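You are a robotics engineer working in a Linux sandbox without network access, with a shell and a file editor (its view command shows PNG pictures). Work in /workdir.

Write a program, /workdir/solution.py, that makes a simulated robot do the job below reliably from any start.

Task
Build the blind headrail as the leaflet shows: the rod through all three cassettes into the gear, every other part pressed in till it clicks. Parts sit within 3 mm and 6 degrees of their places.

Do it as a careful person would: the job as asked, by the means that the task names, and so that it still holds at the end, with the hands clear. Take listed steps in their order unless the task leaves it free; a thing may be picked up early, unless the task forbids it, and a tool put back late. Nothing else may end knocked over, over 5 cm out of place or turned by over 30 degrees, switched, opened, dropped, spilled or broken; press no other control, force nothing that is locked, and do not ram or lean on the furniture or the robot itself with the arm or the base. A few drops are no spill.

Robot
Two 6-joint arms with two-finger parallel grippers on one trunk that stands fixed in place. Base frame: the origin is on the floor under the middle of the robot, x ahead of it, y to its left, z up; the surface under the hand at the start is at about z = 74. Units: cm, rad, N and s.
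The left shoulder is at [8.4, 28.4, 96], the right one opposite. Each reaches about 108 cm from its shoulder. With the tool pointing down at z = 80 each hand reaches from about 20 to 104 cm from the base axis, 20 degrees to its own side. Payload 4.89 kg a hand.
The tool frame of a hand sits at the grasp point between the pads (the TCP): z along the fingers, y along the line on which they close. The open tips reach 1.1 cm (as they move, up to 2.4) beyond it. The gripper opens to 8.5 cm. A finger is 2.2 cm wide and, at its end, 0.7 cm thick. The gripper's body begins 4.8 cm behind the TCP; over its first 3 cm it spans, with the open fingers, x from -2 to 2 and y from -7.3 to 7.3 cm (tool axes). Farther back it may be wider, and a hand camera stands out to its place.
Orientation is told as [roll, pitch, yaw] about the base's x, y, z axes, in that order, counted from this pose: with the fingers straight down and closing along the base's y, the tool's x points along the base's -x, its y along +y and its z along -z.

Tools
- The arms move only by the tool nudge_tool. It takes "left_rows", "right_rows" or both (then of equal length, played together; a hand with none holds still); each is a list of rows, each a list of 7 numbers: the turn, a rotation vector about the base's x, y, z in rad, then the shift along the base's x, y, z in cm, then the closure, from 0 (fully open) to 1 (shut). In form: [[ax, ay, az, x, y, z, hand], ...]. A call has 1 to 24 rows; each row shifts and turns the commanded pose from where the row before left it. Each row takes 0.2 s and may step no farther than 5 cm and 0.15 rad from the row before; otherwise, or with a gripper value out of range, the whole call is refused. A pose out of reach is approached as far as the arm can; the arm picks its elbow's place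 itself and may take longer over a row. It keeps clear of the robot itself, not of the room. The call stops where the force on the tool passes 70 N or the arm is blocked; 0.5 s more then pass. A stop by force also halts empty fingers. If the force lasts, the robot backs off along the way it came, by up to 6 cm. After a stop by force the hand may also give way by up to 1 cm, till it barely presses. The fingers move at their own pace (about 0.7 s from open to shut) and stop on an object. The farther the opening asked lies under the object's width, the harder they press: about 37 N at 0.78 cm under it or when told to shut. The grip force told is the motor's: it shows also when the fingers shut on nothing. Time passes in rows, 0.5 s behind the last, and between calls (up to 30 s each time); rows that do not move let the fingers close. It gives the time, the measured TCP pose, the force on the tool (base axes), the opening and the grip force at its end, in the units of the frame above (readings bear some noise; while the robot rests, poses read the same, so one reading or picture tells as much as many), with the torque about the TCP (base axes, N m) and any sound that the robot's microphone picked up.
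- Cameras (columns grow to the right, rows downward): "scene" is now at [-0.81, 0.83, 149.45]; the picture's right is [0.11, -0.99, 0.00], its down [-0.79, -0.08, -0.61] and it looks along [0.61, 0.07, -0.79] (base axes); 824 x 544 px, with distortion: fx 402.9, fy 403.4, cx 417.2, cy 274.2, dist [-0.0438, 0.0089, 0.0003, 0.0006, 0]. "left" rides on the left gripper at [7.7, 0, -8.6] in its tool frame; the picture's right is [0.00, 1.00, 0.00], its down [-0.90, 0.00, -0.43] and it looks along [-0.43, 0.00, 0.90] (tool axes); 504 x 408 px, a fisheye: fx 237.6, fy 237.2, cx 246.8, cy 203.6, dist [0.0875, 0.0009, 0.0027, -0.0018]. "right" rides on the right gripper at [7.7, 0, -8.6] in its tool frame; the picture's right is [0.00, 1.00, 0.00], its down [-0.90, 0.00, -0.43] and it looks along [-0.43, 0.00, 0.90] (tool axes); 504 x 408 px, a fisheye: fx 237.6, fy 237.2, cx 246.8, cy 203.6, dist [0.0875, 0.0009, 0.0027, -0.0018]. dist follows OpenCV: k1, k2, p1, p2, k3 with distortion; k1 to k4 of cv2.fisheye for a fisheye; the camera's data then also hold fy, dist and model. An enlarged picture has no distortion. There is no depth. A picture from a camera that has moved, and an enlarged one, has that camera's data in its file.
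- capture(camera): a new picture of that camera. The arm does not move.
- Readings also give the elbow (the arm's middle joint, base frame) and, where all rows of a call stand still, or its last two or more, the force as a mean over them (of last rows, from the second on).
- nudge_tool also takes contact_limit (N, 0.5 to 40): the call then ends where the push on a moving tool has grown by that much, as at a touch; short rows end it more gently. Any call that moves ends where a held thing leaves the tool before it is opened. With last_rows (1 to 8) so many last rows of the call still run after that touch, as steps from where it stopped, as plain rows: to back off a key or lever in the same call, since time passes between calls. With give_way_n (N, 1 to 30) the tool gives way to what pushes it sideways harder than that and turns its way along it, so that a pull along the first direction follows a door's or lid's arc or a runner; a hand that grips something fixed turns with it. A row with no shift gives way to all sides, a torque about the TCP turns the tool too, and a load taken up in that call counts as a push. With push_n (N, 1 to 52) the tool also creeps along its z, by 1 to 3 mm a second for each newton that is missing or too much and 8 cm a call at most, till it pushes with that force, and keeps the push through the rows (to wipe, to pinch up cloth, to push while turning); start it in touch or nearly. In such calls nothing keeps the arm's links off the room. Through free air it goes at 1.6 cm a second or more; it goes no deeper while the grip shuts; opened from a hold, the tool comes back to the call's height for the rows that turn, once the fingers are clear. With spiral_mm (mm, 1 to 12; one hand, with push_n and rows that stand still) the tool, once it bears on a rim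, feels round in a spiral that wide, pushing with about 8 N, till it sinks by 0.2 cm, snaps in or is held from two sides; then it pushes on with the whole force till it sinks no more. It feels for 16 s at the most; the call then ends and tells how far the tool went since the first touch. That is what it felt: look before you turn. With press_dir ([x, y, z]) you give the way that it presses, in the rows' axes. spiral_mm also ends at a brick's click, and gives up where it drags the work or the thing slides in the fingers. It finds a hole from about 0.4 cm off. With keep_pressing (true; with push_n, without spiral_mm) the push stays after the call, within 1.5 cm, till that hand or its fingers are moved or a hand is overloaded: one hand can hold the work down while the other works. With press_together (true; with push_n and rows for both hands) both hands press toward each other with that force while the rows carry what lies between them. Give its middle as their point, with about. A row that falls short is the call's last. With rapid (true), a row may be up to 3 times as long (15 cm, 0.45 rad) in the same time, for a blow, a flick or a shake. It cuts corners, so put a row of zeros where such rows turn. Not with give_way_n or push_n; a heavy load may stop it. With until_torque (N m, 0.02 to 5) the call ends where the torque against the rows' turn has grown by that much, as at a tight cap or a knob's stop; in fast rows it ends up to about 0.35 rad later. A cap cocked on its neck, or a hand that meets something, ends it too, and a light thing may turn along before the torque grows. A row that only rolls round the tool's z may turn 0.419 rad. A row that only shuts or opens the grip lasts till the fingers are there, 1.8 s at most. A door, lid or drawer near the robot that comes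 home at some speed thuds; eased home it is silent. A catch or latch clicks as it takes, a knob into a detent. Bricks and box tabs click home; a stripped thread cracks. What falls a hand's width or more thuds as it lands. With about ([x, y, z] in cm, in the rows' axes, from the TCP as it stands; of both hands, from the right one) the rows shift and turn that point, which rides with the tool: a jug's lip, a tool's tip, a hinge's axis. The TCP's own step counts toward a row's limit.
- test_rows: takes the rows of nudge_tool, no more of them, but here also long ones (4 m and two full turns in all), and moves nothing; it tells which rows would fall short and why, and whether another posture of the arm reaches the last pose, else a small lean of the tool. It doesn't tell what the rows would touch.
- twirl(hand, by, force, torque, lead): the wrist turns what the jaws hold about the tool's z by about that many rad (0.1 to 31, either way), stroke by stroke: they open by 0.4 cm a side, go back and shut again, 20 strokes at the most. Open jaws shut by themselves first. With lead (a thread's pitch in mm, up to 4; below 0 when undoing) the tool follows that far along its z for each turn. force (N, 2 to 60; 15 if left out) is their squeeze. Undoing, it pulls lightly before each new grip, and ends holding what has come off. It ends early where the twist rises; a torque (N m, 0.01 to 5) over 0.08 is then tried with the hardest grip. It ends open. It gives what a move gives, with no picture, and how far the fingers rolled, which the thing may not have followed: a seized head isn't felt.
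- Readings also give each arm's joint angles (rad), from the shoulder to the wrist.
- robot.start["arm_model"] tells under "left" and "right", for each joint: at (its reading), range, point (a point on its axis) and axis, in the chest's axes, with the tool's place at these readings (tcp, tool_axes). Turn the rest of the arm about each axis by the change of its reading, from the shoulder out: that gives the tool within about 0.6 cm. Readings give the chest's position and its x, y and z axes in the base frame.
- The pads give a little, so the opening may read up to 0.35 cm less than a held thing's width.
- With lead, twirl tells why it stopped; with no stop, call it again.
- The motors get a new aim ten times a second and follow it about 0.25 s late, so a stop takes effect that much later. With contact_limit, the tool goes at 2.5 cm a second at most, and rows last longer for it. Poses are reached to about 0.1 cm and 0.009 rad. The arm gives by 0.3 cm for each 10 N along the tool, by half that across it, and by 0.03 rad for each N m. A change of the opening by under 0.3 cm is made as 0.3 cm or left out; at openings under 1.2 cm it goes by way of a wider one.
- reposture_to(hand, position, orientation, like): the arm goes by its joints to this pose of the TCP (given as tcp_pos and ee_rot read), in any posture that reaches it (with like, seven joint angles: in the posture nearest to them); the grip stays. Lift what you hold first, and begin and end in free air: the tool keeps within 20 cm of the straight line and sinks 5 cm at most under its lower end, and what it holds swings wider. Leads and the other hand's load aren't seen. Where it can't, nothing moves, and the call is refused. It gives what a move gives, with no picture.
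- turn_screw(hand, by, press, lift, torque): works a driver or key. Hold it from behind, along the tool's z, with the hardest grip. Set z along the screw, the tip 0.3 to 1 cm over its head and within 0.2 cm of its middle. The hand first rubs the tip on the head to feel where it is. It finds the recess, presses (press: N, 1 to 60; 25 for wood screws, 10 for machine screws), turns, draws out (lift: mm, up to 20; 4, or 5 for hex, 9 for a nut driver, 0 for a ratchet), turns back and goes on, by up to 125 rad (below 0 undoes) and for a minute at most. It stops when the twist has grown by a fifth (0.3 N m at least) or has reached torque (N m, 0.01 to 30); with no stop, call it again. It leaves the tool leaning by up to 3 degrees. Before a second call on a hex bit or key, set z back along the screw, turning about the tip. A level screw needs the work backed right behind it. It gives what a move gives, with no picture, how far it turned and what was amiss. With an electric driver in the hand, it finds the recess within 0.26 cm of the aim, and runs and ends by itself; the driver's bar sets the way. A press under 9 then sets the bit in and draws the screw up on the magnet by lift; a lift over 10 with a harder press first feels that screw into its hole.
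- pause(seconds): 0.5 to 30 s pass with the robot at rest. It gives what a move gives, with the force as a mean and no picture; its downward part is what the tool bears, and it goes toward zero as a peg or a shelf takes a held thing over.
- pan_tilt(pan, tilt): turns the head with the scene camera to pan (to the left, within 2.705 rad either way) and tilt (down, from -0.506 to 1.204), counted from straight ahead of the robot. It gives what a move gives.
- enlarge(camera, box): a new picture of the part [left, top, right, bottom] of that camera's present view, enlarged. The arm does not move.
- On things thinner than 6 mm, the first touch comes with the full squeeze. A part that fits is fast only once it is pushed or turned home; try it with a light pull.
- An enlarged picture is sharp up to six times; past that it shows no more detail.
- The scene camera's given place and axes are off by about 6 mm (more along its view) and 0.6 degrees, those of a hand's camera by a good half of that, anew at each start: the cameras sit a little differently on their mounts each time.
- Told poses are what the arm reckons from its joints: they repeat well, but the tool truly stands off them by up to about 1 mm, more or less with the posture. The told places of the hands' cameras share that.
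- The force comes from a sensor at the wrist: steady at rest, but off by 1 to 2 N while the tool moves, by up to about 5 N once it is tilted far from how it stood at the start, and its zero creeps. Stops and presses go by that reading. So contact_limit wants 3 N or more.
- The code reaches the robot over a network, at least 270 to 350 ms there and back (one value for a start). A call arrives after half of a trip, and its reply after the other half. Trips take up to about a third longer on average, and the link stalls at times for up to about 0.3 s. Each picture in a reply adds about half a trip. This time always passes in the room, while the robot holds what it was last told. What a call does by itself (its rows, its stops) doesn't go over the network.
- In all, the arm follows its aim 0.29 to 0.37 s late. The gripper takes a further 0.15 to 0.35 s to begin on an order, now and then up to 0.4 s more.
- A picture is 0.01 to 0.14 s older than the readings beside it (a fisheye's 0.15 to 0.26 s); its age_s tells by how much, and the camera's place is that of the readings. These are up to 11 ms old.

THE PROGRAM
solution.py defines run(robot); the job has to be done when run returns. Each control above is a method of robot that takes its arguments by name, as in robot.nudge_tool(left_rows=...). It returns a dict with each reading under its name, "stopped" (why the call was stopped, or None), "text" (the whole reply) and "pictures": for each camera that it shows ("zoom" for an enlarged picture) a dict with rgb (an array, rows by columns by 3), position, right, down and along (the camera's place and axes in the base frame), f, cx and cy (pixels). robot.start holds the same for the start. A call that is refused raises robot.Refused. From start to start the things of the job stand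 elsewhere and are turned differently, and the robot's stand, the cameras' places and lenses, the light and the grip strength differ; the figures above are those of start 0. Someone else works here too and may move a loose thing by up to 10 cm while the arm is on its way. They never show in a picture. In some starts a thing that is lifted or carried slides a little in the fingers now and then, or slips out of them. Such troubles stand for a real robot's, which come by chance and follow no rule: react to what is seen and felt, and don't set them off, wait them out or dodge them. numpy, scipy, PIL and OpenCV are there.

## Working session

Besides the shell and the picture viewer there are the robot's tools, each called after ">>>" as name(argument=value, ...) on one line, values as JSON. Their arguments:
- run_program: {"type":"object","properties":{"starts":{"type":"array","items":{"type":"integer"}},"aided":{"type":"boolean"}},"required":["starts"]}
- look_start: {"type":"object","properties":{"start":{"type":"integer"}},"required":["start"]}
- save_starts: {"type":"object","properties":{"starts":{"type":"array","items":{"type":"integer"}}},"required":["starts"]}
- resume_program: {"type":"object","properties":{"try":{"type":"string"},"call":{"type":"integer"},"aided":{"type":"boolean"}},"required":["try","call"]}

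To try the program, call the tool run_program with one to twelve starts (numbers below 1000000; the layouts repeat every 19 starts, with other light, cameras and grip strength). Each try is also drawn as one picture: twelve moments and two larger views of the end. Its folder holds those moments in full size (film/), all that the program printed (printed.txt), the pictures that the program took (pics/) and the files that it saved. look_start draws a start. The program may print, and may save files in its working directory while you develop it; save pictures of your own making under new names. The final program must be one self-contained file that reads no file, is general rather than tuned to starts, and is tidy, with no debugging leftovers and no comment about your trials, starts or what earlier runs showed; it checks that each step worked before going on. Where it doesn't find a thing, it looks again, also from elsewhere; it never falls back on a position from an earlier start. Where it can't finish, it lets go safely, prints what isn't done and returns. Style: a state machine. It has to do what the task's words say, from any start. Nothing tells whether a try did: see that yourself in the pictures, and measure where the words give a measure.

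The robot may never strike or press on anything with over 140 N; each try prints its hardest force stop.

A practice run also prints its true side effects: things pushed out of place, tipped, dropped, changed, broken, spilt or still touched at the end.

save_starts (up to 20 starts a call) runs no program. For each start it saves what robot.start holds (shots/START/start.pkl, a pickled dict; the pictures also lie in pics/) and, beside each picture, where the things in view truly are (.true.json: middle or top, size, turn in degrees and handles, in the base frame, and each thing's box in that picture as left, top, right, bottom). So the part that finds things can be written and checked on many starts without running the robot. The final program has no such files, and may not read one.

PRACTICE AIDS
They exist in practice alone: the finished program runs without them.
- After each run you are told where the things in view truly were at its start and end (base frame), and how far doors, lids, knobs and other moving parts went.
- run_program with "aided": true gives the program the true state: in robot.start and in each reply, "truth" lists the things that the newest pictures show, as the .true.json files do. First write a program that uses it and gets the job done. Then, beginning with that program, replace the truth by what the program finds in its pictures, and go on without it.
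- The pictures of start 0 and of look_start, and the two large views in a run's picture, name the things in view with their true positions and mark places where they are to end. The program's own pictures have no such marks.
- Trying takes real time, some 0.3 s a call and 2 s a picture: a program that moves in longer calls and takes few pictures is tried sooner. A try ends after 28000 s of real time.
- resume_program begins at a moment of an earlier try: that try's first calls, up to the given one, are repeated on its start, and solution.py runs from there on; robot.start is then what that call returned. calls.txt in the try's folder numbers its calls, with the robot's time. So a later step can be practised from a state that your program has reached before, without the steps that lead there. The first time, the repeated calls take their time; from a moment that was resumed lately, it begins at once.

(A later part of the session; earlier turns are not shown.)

```bash
cd /workdir && wc -l src/*.py && cat src/j_job.py
```

```text
   121 src/a_geom.py
    76 src/b_shape.py
   274 src/c_view.py
   166 src/d_models.py
   140 src/e_hand.py
   228 src/f_arm.py
   458 src/g_find.py
   214 src/h_bench.py
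   817 src/j_job.py
     2 src/z_run.py
  2496 total
# ----------------------------------------------------------------------------------------------
# The job, as a state machine. Each state is a method that returns the next state.
# ----------------------------------------------------------------------------------------------

State = enum.Enum("State", """FIND_BENCH CALIBRATE SURVEY FOLLOW_LEAD SWEEP CHOOSE
                              INSPECT PICK SET_DOWN INSERT LOWER PRESS REGRIP
                              INSPECT_ROD PICK_ROD HOLD_CHANNEL FEED_ROD PUSH_ROD
                              CHECK RECOVER PUT_BACK GIVE_UP DONE""")

STEPS = ([(GEAR, GEAR_SEAT)] + [(CASSETTE, x) for x in CASSETTE_SEATS] + [(ROD, None), (PLUG, PLUG_SEAT)]
         + [(CLIP, x) for x in CLIP_SEATS])
HEAD_POSES = ((0.0, 0.88), (0.25, 0.8), (-0.25, 0.8))
CALIBRATION_VIEWS = ((13, 0, 0), (13, 90, 15), (13, 150, 0), (13, 0, 25), (13, -90, 15), (13, -150, 0),
                     (1, 0, 0), (-11, 0, 0))
CAMERA_SPREAD, SCENE_SPREAD = [0.4] * 3 + [0.007] * 3, [0.6] * 3 + [0.01] * 3
HAND_BOX = ((-6.0, -7.5, -24.0), (11.0, 7.5, 2.5))
ROD_TAIL_HOME, ROD_LAST_STRETCH, ROD_OVERHANG, ROD_START, FEED_END = 15.65, 19.5, 20.0, 15.3, 19.5
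MAX_PRESS, TEST_PULL, SAFE_FROM_EDGE = 56.0, 1.2, -4.5
MAX_TROUBLES, MAX_STATES = 12, 130


class Job:
    def __init__(self, robot):
        self.head, self.bench = Head(robot), Bench()
        self.arms = [Arm(robot, "left"), Arm(robot, "right")]
        self.steps, self.mounted, self.doubted = list(STEPS), [], []
        self.calibrated, self.last_survey, self.leads = False, None, []
        self.arm = self.holder = self.part = self.grasp = self.top = self.hold = self.taken_at = None
        self.aside = self.in_seat = False
        self.troubles = self.states = self.skips = 0

    def run(self, state=State.FIND_BENCH):
        while state is not State.DONE:
            self.states += 1
            if state is not State.GIVE_UP and (self.troubles > MAX_TROUBLES or self.states > MAX_STATES):
                state = State.GIVE_UP
            try:
                state = getattr(self, state.name.lower())()
            except (Trouble, self.head.robot.Refused) as trouble:
                print(f"{state.name}: {trouble}")
                self.troubles += 1
                state = State.DONE if state is State.GIVE_UP else State.RECOVER

    # Helpers for all states.

    def finish_step(self):
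        self.steps.pop(0)
        self.part, self.leads, self.troubles, self.states = None, [], 0, 0
        return State.SURVEY if self.steps else State.CHECK

    def nearest_arms(self, place):
        return sorted(self.arms, key=lambda arm: abs(arm.linkage.base[1] - place[1]))

    def obstacles(self, arm, without=None):
        return self.bench.obstacles(without) + [Obstacle(other.pose, HAND_BOX, 0.5)
                                                for other in self.arms if other is not arm]

    def park(self, arms):
        for arm in arms:
            if distance(arm.pose, arm.home) > 1 and not arm.travel(arm.home, self.obstacles(arm)):
                arm.go(shifted(arm.aim, 8 * Z))
                if not arm.travel(arm.home, self.obstacles(arm)):
                    raise Trouble(f"the {arm.name} hand finds no way back")

    def bring(self, arm, goal, then=(), without=None):
        """Takes a hand to a pose, the other one out of its way if that is free. False if it can't."""
        if arm.room(goal, self.bench.obstacles(without)) < 0.3:
            return False
        self.park(a for a in self.arms if a not in (arm, self.holder) and not len(a.load))
        return arm.travel(goal, self.obstacles(arm, without), then)

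    def peer_at(self, arm, place, yaw, lean, away):
        """Brings a hand's camera to look at a place. False if it can't."""
        goal = arm.vantage(place, yaw, lean, away)
        return arm.room(goal, self.bench.obstacles()) > 1.5 and self.bring(arm, goal)

    def round_rail(self, x, reach, top=WALL_TOP):
        """Points round a stretch of the channel."""
        return apply(self.bench.channel, corners(((x - reach, -3.0, 0), (x + reach, 3.0, top))))

    def measure_channel(self, view):
        """The channel's pose as a close view shows it."""
        channel = find_rail(view, self.bench.rail, self.bench.channel)
        if channel is None:
            raise Trouble("the channel isn't where it was")
        self.bench.channel = self.bench.level(channel)
        return channel

    def check_grip(self):
        if not self.arm.grips or self.arm.opening > self.grasp.width + 0.3:
            raise Trouble(f"the {self.arm.name} hand doesn't hold what it should")

    def look_at_part(self, arm, T):
        """An enlarged picture of the chosen part, which should be at T."""
        half = self.part.kind.half + 1
        return arm.look(apply(T, corners((-half, half))))

    def measure_hold(self):
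        """Looks how the part sits in the hand now."""
        arm, kind = self.arm, self.part.kind
        self.check_grip()
        view = self.look_at_part(arm, arm.pose @ self.hold)
        T = find_held(view, kind.shape, view.tool @ self.hold)
        if support([view], kind.shape, T) < 0.35:
            raise Trouble(f"the {kind.name} doesn't show in the hand")
        self.hold, self.part.pose = inv(view.tool) @ T, T
        arm.carry(kind.box, self.hold)

    # Getting to know the bench.

    def find_bench(self):
        bench = self.bench
        self.park(self.arms)
        for pan, tilt in HEAD_POSES:
            self.head.turn_to(pan, tilt)
            view = self.head.overview()
            board = find_board(view)
            channel = None if board is None else find_channel(view, CHANNEL, board, 30)
            if channel is not None:
                bench.board, bench.leaflet = board, find_leaflet(view, board)
                bench.channel = bench.level(channel)
                return State.CALIBRATE
        raise Trouble("the board with the channel doesn't show")

    def calibrate(self):
        """Each hand looks at the channel from all round and along it; that also sets the cameras right."""
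        bench, found, darkness = self.bench, [], {}
        for arm, end in zip(self.arms, (-1, 1)):
            views = []
            for x, yaw, lean in CALIBRATION_VIEWS:
                if self.peer_at(arm, apply(bench.channel, (x * end, 0, 1.5)), yaw, lean, 23):
                    views.append(arm.look(self.round_rail(x * end, 9)))
            if len(views) < 4:
                raise Trouble(f"the {arm.name} hand can't get round the channel")
            arm.correction, (channel,) = adjust(
                views, [(CHANNEL, bench.channel, [2, 2, 0.05, 0.001, 0.001, 0.03])], CAMERA_SPREAD,
                [(0.25, 3.0), (0.15, 0.9), (0.1, 0), (0.06, 0)])
            if min(support([view], CHANNEL, channel) for view in views) < 0.4:
                raise Trouble("the pictures of the channel don't agree")
            bench.channel = bench.level(channel)
            found.append(channel)
            darkness[end] = floor_darkness(views, channel, end)
        if distance(*found) > 0.7:
            raise Trouble("the channel has moved")
        bench.channel = bench.level(pose(unit(found[0][:3, :3] + found[1][:3, :3]), (found[0] + found[1])[:3, 3] / 2))
        if darkness[1] > darkness[-1]:
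            bench.channel = turned(bench.channel, Z, 180)

        self.park(self.arms)
        views = self.head.tiles(bench.board)
        self.head.correction, (bench.board, channel) = adjust(
            views, [(BOARD, bench.board, [1.5, 1.5, 0.01, 1e-4, 1e-4, 0.02]),
                    (CHANNEL, bench.channel, [0.05, 0.05, 0.01, 1e-4, 1e-4, 1e-3])], SCENE_SPREAD,
            [(0.25, 3.5), (0.15, 0.6), (0.12, 0)])
        if support(views, CHANNEL, channel) < 0.35:
            raise Trouble("the channel has moved")
        self.calibrated = True
        return State.SURVEY

    def missing_kinds(self):
        return [kind for kind in KINDS if sum(k is kind for k, _ in self.steps)
                > sum(p.kind is kind for p in self.bench.loose)]

    def hands(self):
        return [(arm.pose, HAND_BOX) for arm in self.arms]

    def add_parts(self, views, masked, least_score=0.2, any_side=False):
        """Looks for the parts that are unaccounted for. any_side: a clip may have fallen over."""
        bench = self.bench
        found = find_parts(views, bench.board, masked, self.missing_kinds(), any_side)
        for part in found:
            part.score -= 0.15 * sum(overlap(part, other) for other in self.doubted)
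        for part in sorted(found, key=lambda p: -p.score):
            if (part.score > least_score and part.kind in self.missing_kinds()
                    and not any(overlap(part, other) for other in bench.loose)):
                bench.loose.append(part)

    def survey(self):
        """With both hands out of the way, brings the knowledge of the bench up to date."""
        bench = self.bench
        self.park(self.arms)
        overview, views = self.head.overview(), self.head.tiles(bench.board)
        if support([overview], LEAFLET, bench.leaflet) < 0.7:
            bench.leaflet = find_leaflet(overview, bench.board)
        poses = [bench.channel, find_channel(overview, bench.rail, bench.channel, 30)]
        poses = [refine(views, bench.rail, T, ON_BOARD, (0.3, 0.2, 0.12)) for T in poses if T is not None]
        channel = max(poses, key=lambda T: merit(views, bench.rail, T))
        before, threaded = bench.channel, self.in_seat and self.steps[0][0] is ROD
        if distance(channel, before) > 0.4 or turn_between(channel, before) > 1:
            bench.channel = bench.level(channel)
        for view in views:
            view.blinds = bench.blinds()
        if threaded:
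            bench.rod = bench.channel @ inv(before) @ bench.rod
        elif (ROD, None) in self.steps:
            bench.rod = find_rod(views, bench.board)
        bench.loose = [part for part in bench.loose if still_there(views, part)]
        if self.in_seat:
            return State.HOLD_CHANNEL if threaded else State.PRESS
        known = bench.movables() + self.hands()
        if self.last_survey and self.missing_kinds():
            earlier, gone = self.last_survey
            self.leads = (changes(earlier, views, bench.board, gone, known)[:4] + self.leads)[:6]
        if self.missing_kinds():
            self.add_parts(views, bench.known() + self.hands(), 0.75 if self.leads else 0.2)
        self.last_survey = [view.rgb for view in views], bench.movables()
        return State.CHOOSE

    def follow_lead(self):
        """Looks closely at a place where the scene has changed since a part went missing."""
        for kind in self.missing_kinds():
            part = Part(kind, pose(None, self.leads[0]), 0.0)
            if self.examine(part, 1.5) and not any(overlap(part, other) for other in self.bench.loose):
                self.bench.loose.append(part)
                break
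        self.leads.pop(0)
        if self.leads or not self.missing_kinds():
            return State.CHOOSE
        self.last_survey = None
        return State.SURVEY

    def sweep(self):
        """Looks along the channel and all over the table with the hands' cameras for what is needed next."""
        bench, kind = self.bench, self.steps[0][0]
        sights = [(apply(bench.channel, x * X), -25, 28) for x in (0, -13, 13)]
        sights += [(apply(bench.board, (x, y, 0)), 0, 36) for x in range(-50, 51, 25) for y in (-6, 16, 38)]
        for place, lean, away in sights:
            arm = self.nearest_arms(place)[0]
            if self.peer_at(arm, place, heading(place * (0, 1, 0) + (60, 0, 0)), lean, away):
                view = arm.look(place + away / 2 * corners(((-1, -1, 0), (1, 1, 0))))
                view.blinds += bench.blinds()
                if kind is ROD:
                    bench.rod = find_rod([view], bench.board)
                else:
                    self.add_parts([view], bench.known(), any_side=lean != 0 or self.troubles > 3)
            if bench.rod is not None if kind is ROD else any(p.kind is kind for p in bench.loose):
                return State.CHOOSE
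        raise Trouble(f"the {name_of(kind)} doesn't show anywhere")

    def choose(self):
        """Decides what to take next: a part that is in the way, or else what the step needs."""
        bench = self.bench
        kind, seat = self.steps[0]
        bench.unclear = list(self.leads) if self.missing_kinds() else []
        if bench.unclear:
            return State.FOLLOW_LEAD
        zones = [Obstacle(bench.channel, box) for box in OVER_CHANNEL]
        if kind is ROD and bench.rod is not None:
            zones += [Obstacle(bench.channel, ROD_RUN_UP), Obstacle(bench.rod, ((-6, -2.5, -2), (6, 2.5, 4)))]
        parts = [p for p in bench.loose if clearance(placed(p.pose, spheres_in(p.kind.box, 1, 0)), zones) < 0.1]
        parts = parts or [p for p in bench.loose if p.kind is kind]
        if not parts:
            return State.INSPECT_ROD if kind is ROD and bench.rod is not None else State.SWEEP
        near = apply(bench.channel, (seat or 0) * X)
        self.part = min(parts, key=lambda p: (not p.sure, np.linalg.norm(p.place - near)))
        self.aside = self.part.kind is not kind
        return State.PICK if self.part.sure else State.INSPECT

    # Handling the parts.

    def examine(self, part, doubt=0.0):
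        """Looks at a part from several sides till it is clear how it lies. False if it isn't there.

        doubt: how much farther than usual it may be from its place."""
        bench, kind, place = self.bench, part.kind, part.place
        level = part.pose[:3, 2] if abs(part.up @ Z) < 0.5 else part.pose[:3, 0]
        yaws = sorted(((heading(level) + a + 180) % 360 - 180 for a in (45, 135, 225, 315)), key=abs)
        sights = [(yaw, 20, 19) for yaw in yaws] + [(yaw, 0, 22) for yaw in yaws + [0]]
        if kind is PLUG or doubt:
            sights.insert(0 if doubt else 1, (0, -25, 18))
        possible = functools.partial(bench.could_rest, part)
        views, poses, best, fit = [], [], None, 0.0
        for arm, (yaw, lean, away) in itertools.product(self.nearest_arms(place), sights):
            if not any(self.peer_at(arm, place, yaw, lean, away + more) for more in (0, 5)):
                continue
            views.append(arm.look(place + corners(cube(np.linalg.norm(kind.half) + 0.3 + doubt))))
            views[-1].blinds += bench.blinds()
            poses += [at_depth(views, kind.shape, T) for T in poses[:4]]
            for tumbled in (False, True):
                seeds = (tumbled_poses(kind, place, bench.board) if tumbled
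                         else resting_poses(kind, kind.ups, place, bench.board))
                poses += find_near(views[-1], kind, seeds, LOOSE, 2.25 + doubt, 20 if tumbled else 6, possible)[:4]
< truncated lines 295-539 >
...       self.bench.mount(kind.shape, kind.box, seat[:3, 3])
        self.mounted.append((kind, seat))
        return self.finish_step()

    def regrip(self):
        """Grips a part that hasn't clicked. A tight one is stood upright where it is, any other pulled."""
        arm, part, kind = self.arm, self.part, self.part.kind
        self.grasp = min(mounting_grasps(kind)[:2], key=lambda g: turn_between(part.pose @ g.tool, arm.pose))
        seat = max(kind.twins(self.bench.channel @ self.seat()[0]), key=lambda T: T[:3, 0] @ part.pose[:3, 0])
        arm.set_opening(self.grasp.opening)
        self.take()
        if kind.tight:
            foot = apply(part.pose, -kind.half * Z) - apply(seat, -kind.half * Z)
            arm.go(shifted(seat, foot * Z) @ inv(self.hold), 0.4)
            return State.LOWER
        if not self.lifts_channel():
            arm.go(shifted(arm.aim, (LIFT - TEST_PULL) * Z), 1.0)
            return State.INSERT
        arm.move(shifted(arm.aim, -TEST_PULL * Z), 0.2, contact_limit=6)
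        arm.let_go(arm.opening + 1.2)
        arm.go(shifted(arm.aim, 5.5 * Z), 1.0)
        return self.finish_part() if is_seated(self.measure_seating()) else State.PRESS

    def lifts_channel(self):
        """Pulls the held part up a little, and looks whether the channel comes with it."""
        bench, arm = self.bench, self.arm
        seat, inward = self.seat()
        arm.go(shifted(arm.aim, TEST_PULL * Z), 0.2)
        view = arm.look(self.round_rail(seat[0, 3] + 5.0 * inward, 7.5, 5.5))
        view.blinds.append((view.tool @ self.hold, [self.part.kind.box]))
        poses = [refine([view], bench.rail, shifted(bench.channel, up * Z), [0.3, 0.3, 0.3, 0.01, 0.03, 0.02])
                 for up in np.linspace(0, TEST_PULL, 4)]
        channel = max(poses, key=lambda T: merit([view], bench.rail, T))
        return (channel @ seat - bench.channel @ seat)[2, 3] > 0.5 * TEST_PULL

    # The rod.

    def rod_at(self, channel, tip, height=ROD_HEIGHT, across=0.0):
        """The tool's pose that puts the held rod along the channel, with its tip at this x."""
        return channel @ pose(None, (tip + ROD_HALF_LENGTH, across, height)) @ inv(self.hold)

    def measure_rod(self, own, channel):
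        """Looks how the rod sits in the hand now, with the hand's camera and the scene camera."""
        arm = self.arm
        self.check_grip()
        expected = own.tool @ self.hold
        scene = self.head.look(np.vstack([apply(expected, corners(np.array(ROD_BOX) + [[-2], [2]])),
                                          self.round_rail(12, 6)]))
        scene.blinds = [(a.pose, hand_blind(a.opening) + [((-6, -5, -30), (10, 5, -8))]) for a in self.arms]
        seen = refine([scene], self.bench.rail, channel, [0.3, 0.3, 0.01, 1e-4, 1e-4, 1e-3], (0.3, 0.2, 0.12))
        scene.pose = shifted(scene.pose, channel[:3, 3] - seen[:3, 3])
        scene.blinds.append((channel, self.bench.rail.boxes))
        T = find_held_rod(own, scene, expected)
        if T is None:
            raise Trouble("the rod doesn't show in the hand")
        self.hold = inv(own.tool) @ T
        arm.carry(ROD_BOX, self.hold)

    def inspect_rod(self):
        """Looks at the rod from the side and from above."""
        bench, views = self.bench, []
        place, along = bench.rod[:3, 3], heading(bench.rod[:3, 0])
        arm = self.nearest_arms(apply(bench.channel, 35 * X))[0]
        for turns, lean in (((90, -90), 12), ((0, 180), -15)):
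            yaws = sorted(((along + turn + 180) % 360 - 180 for turn in turns), key=lambda yaw: abs(yaw - 20))
            if not any(self.peer_at(arm, place, yaw, lean, away) for away in (30, 36, 25) for yaw in yaws):
                raise Trouble("the hand can't get a look at the rod")
            views.append(arm.look(apply(bench.rod, corners(((-21, -4, -1.5), (21, 4, 4))))))
            views[-1].blinds += bench.blinds()
        rod = place_rod(views, bench.board)
        if rod is None:
            raise Trouble("no rod shows where it was seen")
        bench.rod = rod
        return State.PICK_ROD

    def pick_rod(self):
        bench = self.bench
        rod = max((bench.rod, bench.rod @ pose(rot(Z, 180))), key=lambda T: T[:3, 0] @ bench.channel[:3, 0])
        arm = self.arm = self.nearest_arms(apply(bench.channel, 35 * X))[0]
        for overhang, gap in itertools.product(ROD_OVERHANG + np.array([0, -1, 1, -2, 2]), (1.0, 0.5)):
            tips = np.array([overhang - ROD_HALF_LENGTH, 0, -0.35])
            tips[2] = max(tips[2], ground(bench.board, apply(rod, tips)) + 0.17 - apply(rod, tips * X)[2])
            grasp = grasp_at(tips, -Z, Y, 2 * ROD_HALF_WIDTH, gap)
            at = rod @ grasp.tool
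            if has_room(arm, at, grasp, bench.obstacles(ROD)) and self.bring(arm, backed_off(at), [at]):
                break
        else:
            raise Trouble("the hand can't get at the rod")
        arm.set_opening(grasp.opening)
        view = arm.look(apply(rod, corners(((tips[0] - 14, -2, 0), (tips[0] + 3, 2, 0)))))
        view.blinds += bench.blinds()
        rod = find_again(view, ROD, rod, 1.2, 2.4, [0.5, 0.5, 0.03, 0.001, 0.001, 0.02])
        rod = shifted(rod, rod[:3, 0] * ((bench.rod[:3, 3] - rod[:3, 3]) @ rod[:3, 0]))
        if support([view], ROD, rod) < 0.4:
            raise Trouble("the rod isn't where it was")
        at = rod @ grasp.tool
        if any(arm.steer(backed_off(at, way), step, 6) for way, step in ((2.5, 0.5), (0, 0.3))):
            if distance(arm.pose, at) > 0.2:
                raise Trouble("the hand met something on its way to the rod")
        self.part, self.grasp, self.hold, self.taken_at = None, grasp, inv(arm.pose) @ rod, at
        self.hold[1, 3] -= apply(self.hold, tips * X)[1]
        arm.grip(grasp.width)
        self.check_grip()
        arm.carry(ROD_BOX, self.hold)
        bench.rod = None
        arm.go(shifted(arm.aim, LIFT * Z), 1.0)
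        if not self.bring(arm, self.rod_at(bench.channel, ROD_START, 7.5)):
            raise Trouble("the hand finds no way to the channel's end")
        return State.HOLD_CHANNEL

    def hold_channel(self):
        """The other hand grips the channel, which is loose, near the gear."""
        bench = self.bench
        arm = next(a for a in self.arms if a is not self.arm)
        for x in (-14.5, -12, -9.5, -16.5, -7.5):
            grasp = grasp_at(np.array([x, 0, 1.8]), -Z, -Y, 2 * CHANNEL_HALF_WIDTH, 0.7)
            at = bench.channel @ grasp.tool
            if has_room(arm, at, grasp, bench.obstacles(CHANNEL)) and self.bring(arm, backed_off(at), [at]):
                break
        else:
            raise Trouble("the hand can't get at the channel")
        arm.set_opening(grasp.opening)
        self.measure_channel(arm.look(self.round_rail(x + 5, 8, 5.0)))
        at = bench.channel @ grasp.tool
        if any(arm.steer(backed_off(at, way), 0.4, 6) for way in (3.5, 0)):
            raise Trouble("the hand met something on its way to the channel")
        self.holder = arm
        arm.grip(grasp.width)
        if abs(arm.opening - grasp.width) > 0.4:
            raise Trouble("the hand doesn't hold the channel")
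        return State.FEED_ROD if len(self.arm.load) else State.PUSH_ROD

    def feed_rod(self):
        """Threads the rod into the cassettes, as far as the fingers can go."""
        arm = self.arm
        arm.go(self.rod_at(self.bench.channel, 1.0, 7.5))
        view = arm.look(self.round_rail(14, 7, 7.5))
        view.blinds.append((view.tool @ self.hold, [np.array(ROD_BOX) + [[-0.1], [0.1]]]))
        channel = self.measure_channel(view)
        view.blinds.pop()
        self.measure_rod(view, channel)
        arm.go(self.rod_at(channel, ROD_START, 7.5))
        if any(arm.steer(self.rod_at(channel, ROD_START, h), 0.5, 5) for h in (4.0, ROD_HEIGHT)):
            raise Trouble("the rod met something on its way down")
        self.measure_rod(arm.look(apply(arm.pose @ self.hold, corners(((-9, -1.5, 0), (4, 1.5, 0))))), channel)
        mouth, rest = CASSETTE_SEATS[-1] + CASSETTE.half[0], arm.force

        def advance(tip, step, limit):
            in_mouth = apply(self.hold, (max(mouth - 1.0 - tip, 0) - ROD_HALF_LENGTH) * X)
            return arm.steer(self.rod_at(channel, tip, ROD_HEIGHT + up, across), step, limit, in_mouth)

        for up, across in ((0, 0), (0.22, 0), (-0.22, 0), (0, 0.22), (0, -0.22), (0.4, 0), (-0.4, 0)):
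            if not any(advance(mouth + ahead, 0.15, 5) for ahead in (1.0, 0.4, -1.5)):
                break
            arm.go(self.rod_at(channel, mouth + 1.0, ROD_HEIGHT + up, across), 0.3)
        else:
            raise Trouble("the rod doesn't find the cassette's hole")
        stops = 0
        while (left := apply(inv(channel), arm.pose[:3, 3])[0] - FEED_END) > 0.2 and stops < 4:
            _, sideways, upward = (arm.force - rest) @ channel[:3, :3]
            across, up = np.clip((across + 0.05 * sideways, up + 0.05 * upward), -0.6, 0.6)
            tip = apply(inv(channel) @ arm.pose @ self.hold, -ROD_HALF_LENGTH * X)[0]
            stops += advance(tip - min(left, 3.0), 0.2, 8)
            self.bench.rod, self.in_seat = arm.pose @ self.hold, True
            self.check_grip()
        arm.let_go(2.0)
        arm.go(shifted(arm.aim, 4 * Z), 0.8)
        return State.PUSH_ROD

    def measure_rail_end(self):
        """Measures the channel anew by its open end, past the rod."""
        bench = self.bench
        view = self.arm.look(self.round_rail(13.5, 6))
        view.blinds.append((bench.rod, [np.add(ROD_BOX, [[-0.15], [0.15]])]))
        self.measure_channel(view)

    def rod_tail(self):
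        """Looks at the rod's free end from above it. Returns where that is along the channel."""
        bench, arm = self.bench, self.arm
        tail = apply(inv(bench.channel) @ bench.rod, ROD_HALF_LENGTH * X)
        arm.set_opening(4.0)
        if not self.bring(arm, bench.channel @ grasp_at(tail + (2.5, 0, 4.0), -Z, Y, 0, 0).tool):
            raise Trouble("the hand finds no way to the rod's end")
        view = arm.look(apply(bench.channel, tail + corners(((-6, -2.5, 0), (4, 2.5, 1)))))
        view.blinds.append((bench.channel, bench.rail.boxes))
        rod = slide_rod(view, bench.rod, 3.0)
        bench.rod = refine([view], ROD, rod, [0.2, 0.2, 0.1, 0.002, 0.004, 0.004], (0.3, 0.15, 0.08), rod)
        if tail[0] < ROD_LAST_STRETCH:
            self.measure_rail_end()
        return apply(inv(bench.channel) @ bench.rod, ROD_HALF_LENGTH * X)[0]

    def push_rod(self):
        """Pushes the rod's free end with the side of the shut fingers, till it is inside the channel."""
        bench, arm = self.bench, self.arm

        def behind(tail, height=0.0):
            tips = np.array([tail + PAD_HALF_WIDTH, 0, ROD_HEIGHT - 0.6 + height])
            return bench.channel @ grasp_at(tips, -Z, Y, 0, 0).tool

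        tail = self.rod_tail()
        for limit in (8, 14, 20):
            arm.set_opening(0)
            if any(arm.steer(behind(tail + 0.8, height), 0.5, 5) for height in (2.5, 0)):
                raise Trouble("the fingers don't get behind the rod")
            for goal in [x for x in (26.0, ROD_LAST_STRETCH, 17.6) if x < tail] + [ROD_TAIL_HOME - 0.03]:
                stopped = arm.steer(behind(goal), 0.3 if goal > 17 else 0.12, limit)
                tail = apply(inv(bench.channel), arm.pose[:3, 3])[0] - PAD_HALF_WIDTH
                bench.rod = bench.channel @ pose(None, (tail - ROD_HALF_LENGTH, 0, ROD_HEIGHT))
                if stopped:
                    break
                if goal == ROD_LAST_STRETCH:
                    self.measure_rail_end()
            arm.go(behind(tail + 0.5), 0.3)
            arm.go(behind(tail + 0.5, 4.0), 0.8)
            tail = self.rod_tail()
            if tail < ROD_TAIL_HOME + 0.2:
                bench.rod, self.in_seat = None, False
                bench.mount(ROD, ROD_BOX, (tail - ROD_HALF_LENGTH, 0, ROD_HEIGHT))
                self.release_channel()
                return self.finish_step()
        raise Trouble("the rod doesn't go home")

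    def release_channel(self):
        if self.holder:
            arm, self.holder = self.holder, None
            arm.let_go(arm.opening + 1.4)
            arm.go(shifted(arm.aim, APPROACH * Z), 1.0)

    # The end, and what to do about trouble.

    def check(self):
        self.park(self.arms)
        view = self.head.look(self.round_rail(0, 20, 5.0))
        channel = refine([view], self.bench.rail, self.bench.channel, ON_BOARD, (0.3, 0.2, 0.12))
        view.blinds = [(channel, CHANNEL.boxes)]
        for kind, seat in self.mounted:
            if support([view], kind.shape, channel @ seat) < 0.25 and not looks_like(view, kind, channel @ seat):
                print(f"Clicked in, but not seen in the last picture: a {kind.name}.")
        print("The headrail is built.")
        return State.DONE

    def recover(self):
        """Gets the hands clear. What one of them still holds goes back to where it was taken."""
        self.skips = (self.troubles - 1) % 8
        for arm in self.arms:
            if arm is self.holder or distance(arm.pose, arm.home) < 1:
                continue
            arm.follow([arm.aim] * 3)
            if len(arm.load) and arm.grips and not self.in_seat:
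                arm.move(shifted(arm.aim, max(self.bench.board[2, 3] + 13 - arm.aim[2, 3], 0) * Z), 0.8)
            else:
                arm.let_go(arm.opening + 1.2)
                arm.move(backed_off(arm.aim, 4), 0.8)
                arm.move(shifted(arm.aim, 4 * Z))
        self.release_channel()
        if any(len(arm.load) for arm in self.arms):
            return State.PUT_BACK
        return State.SURVEY if self.calibrated else State.FIND_BENCH

    def put_back(self):
        arm = self.arm
        if not any(self.bring(arm, shifted(self.taken_at, up * Z)) for up in (LIFT, 2 * LIFT)):
            print(f"The {arm.name} hand finds no way back, and puts down what it holds where it is.")
        self.lay_down(arm)
        return State.SURVEY

    def lay_down(self, arm):
        """Lowers what a hand holds till something bears it, and lets go."""
        lowest = placed(arm.aim, np.vstack([arm.load, hand_spheres(round(arm.opening, 1))]))[:, 2].min()
        arm.move(shifted(arm.aim, (self.bench.board[2, 3] - 2.5 - lowest) * Z), 0.25, contact_limit=3)
        arm.let_go(arm.opening + 1.2)
        arm.move(backed_off(arm.aim), 1.0)

    def give_up(self):
        print("Not done: " + ", ".join(name_of(kind) for kind, _ in self.steps) + ".")
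        for arm in self.arms:
            if len(arm.load):
                self.lay_down(arm)
        self.release_channel()
        self.park(self.arms)
        return State.DONE


def is_seated(off):
    return distance(off, pose()) < 0.27 and turn_between(off, pose()) < 5


def name_of(kind):
    return "rod" if kind is ROD else kind.name
```

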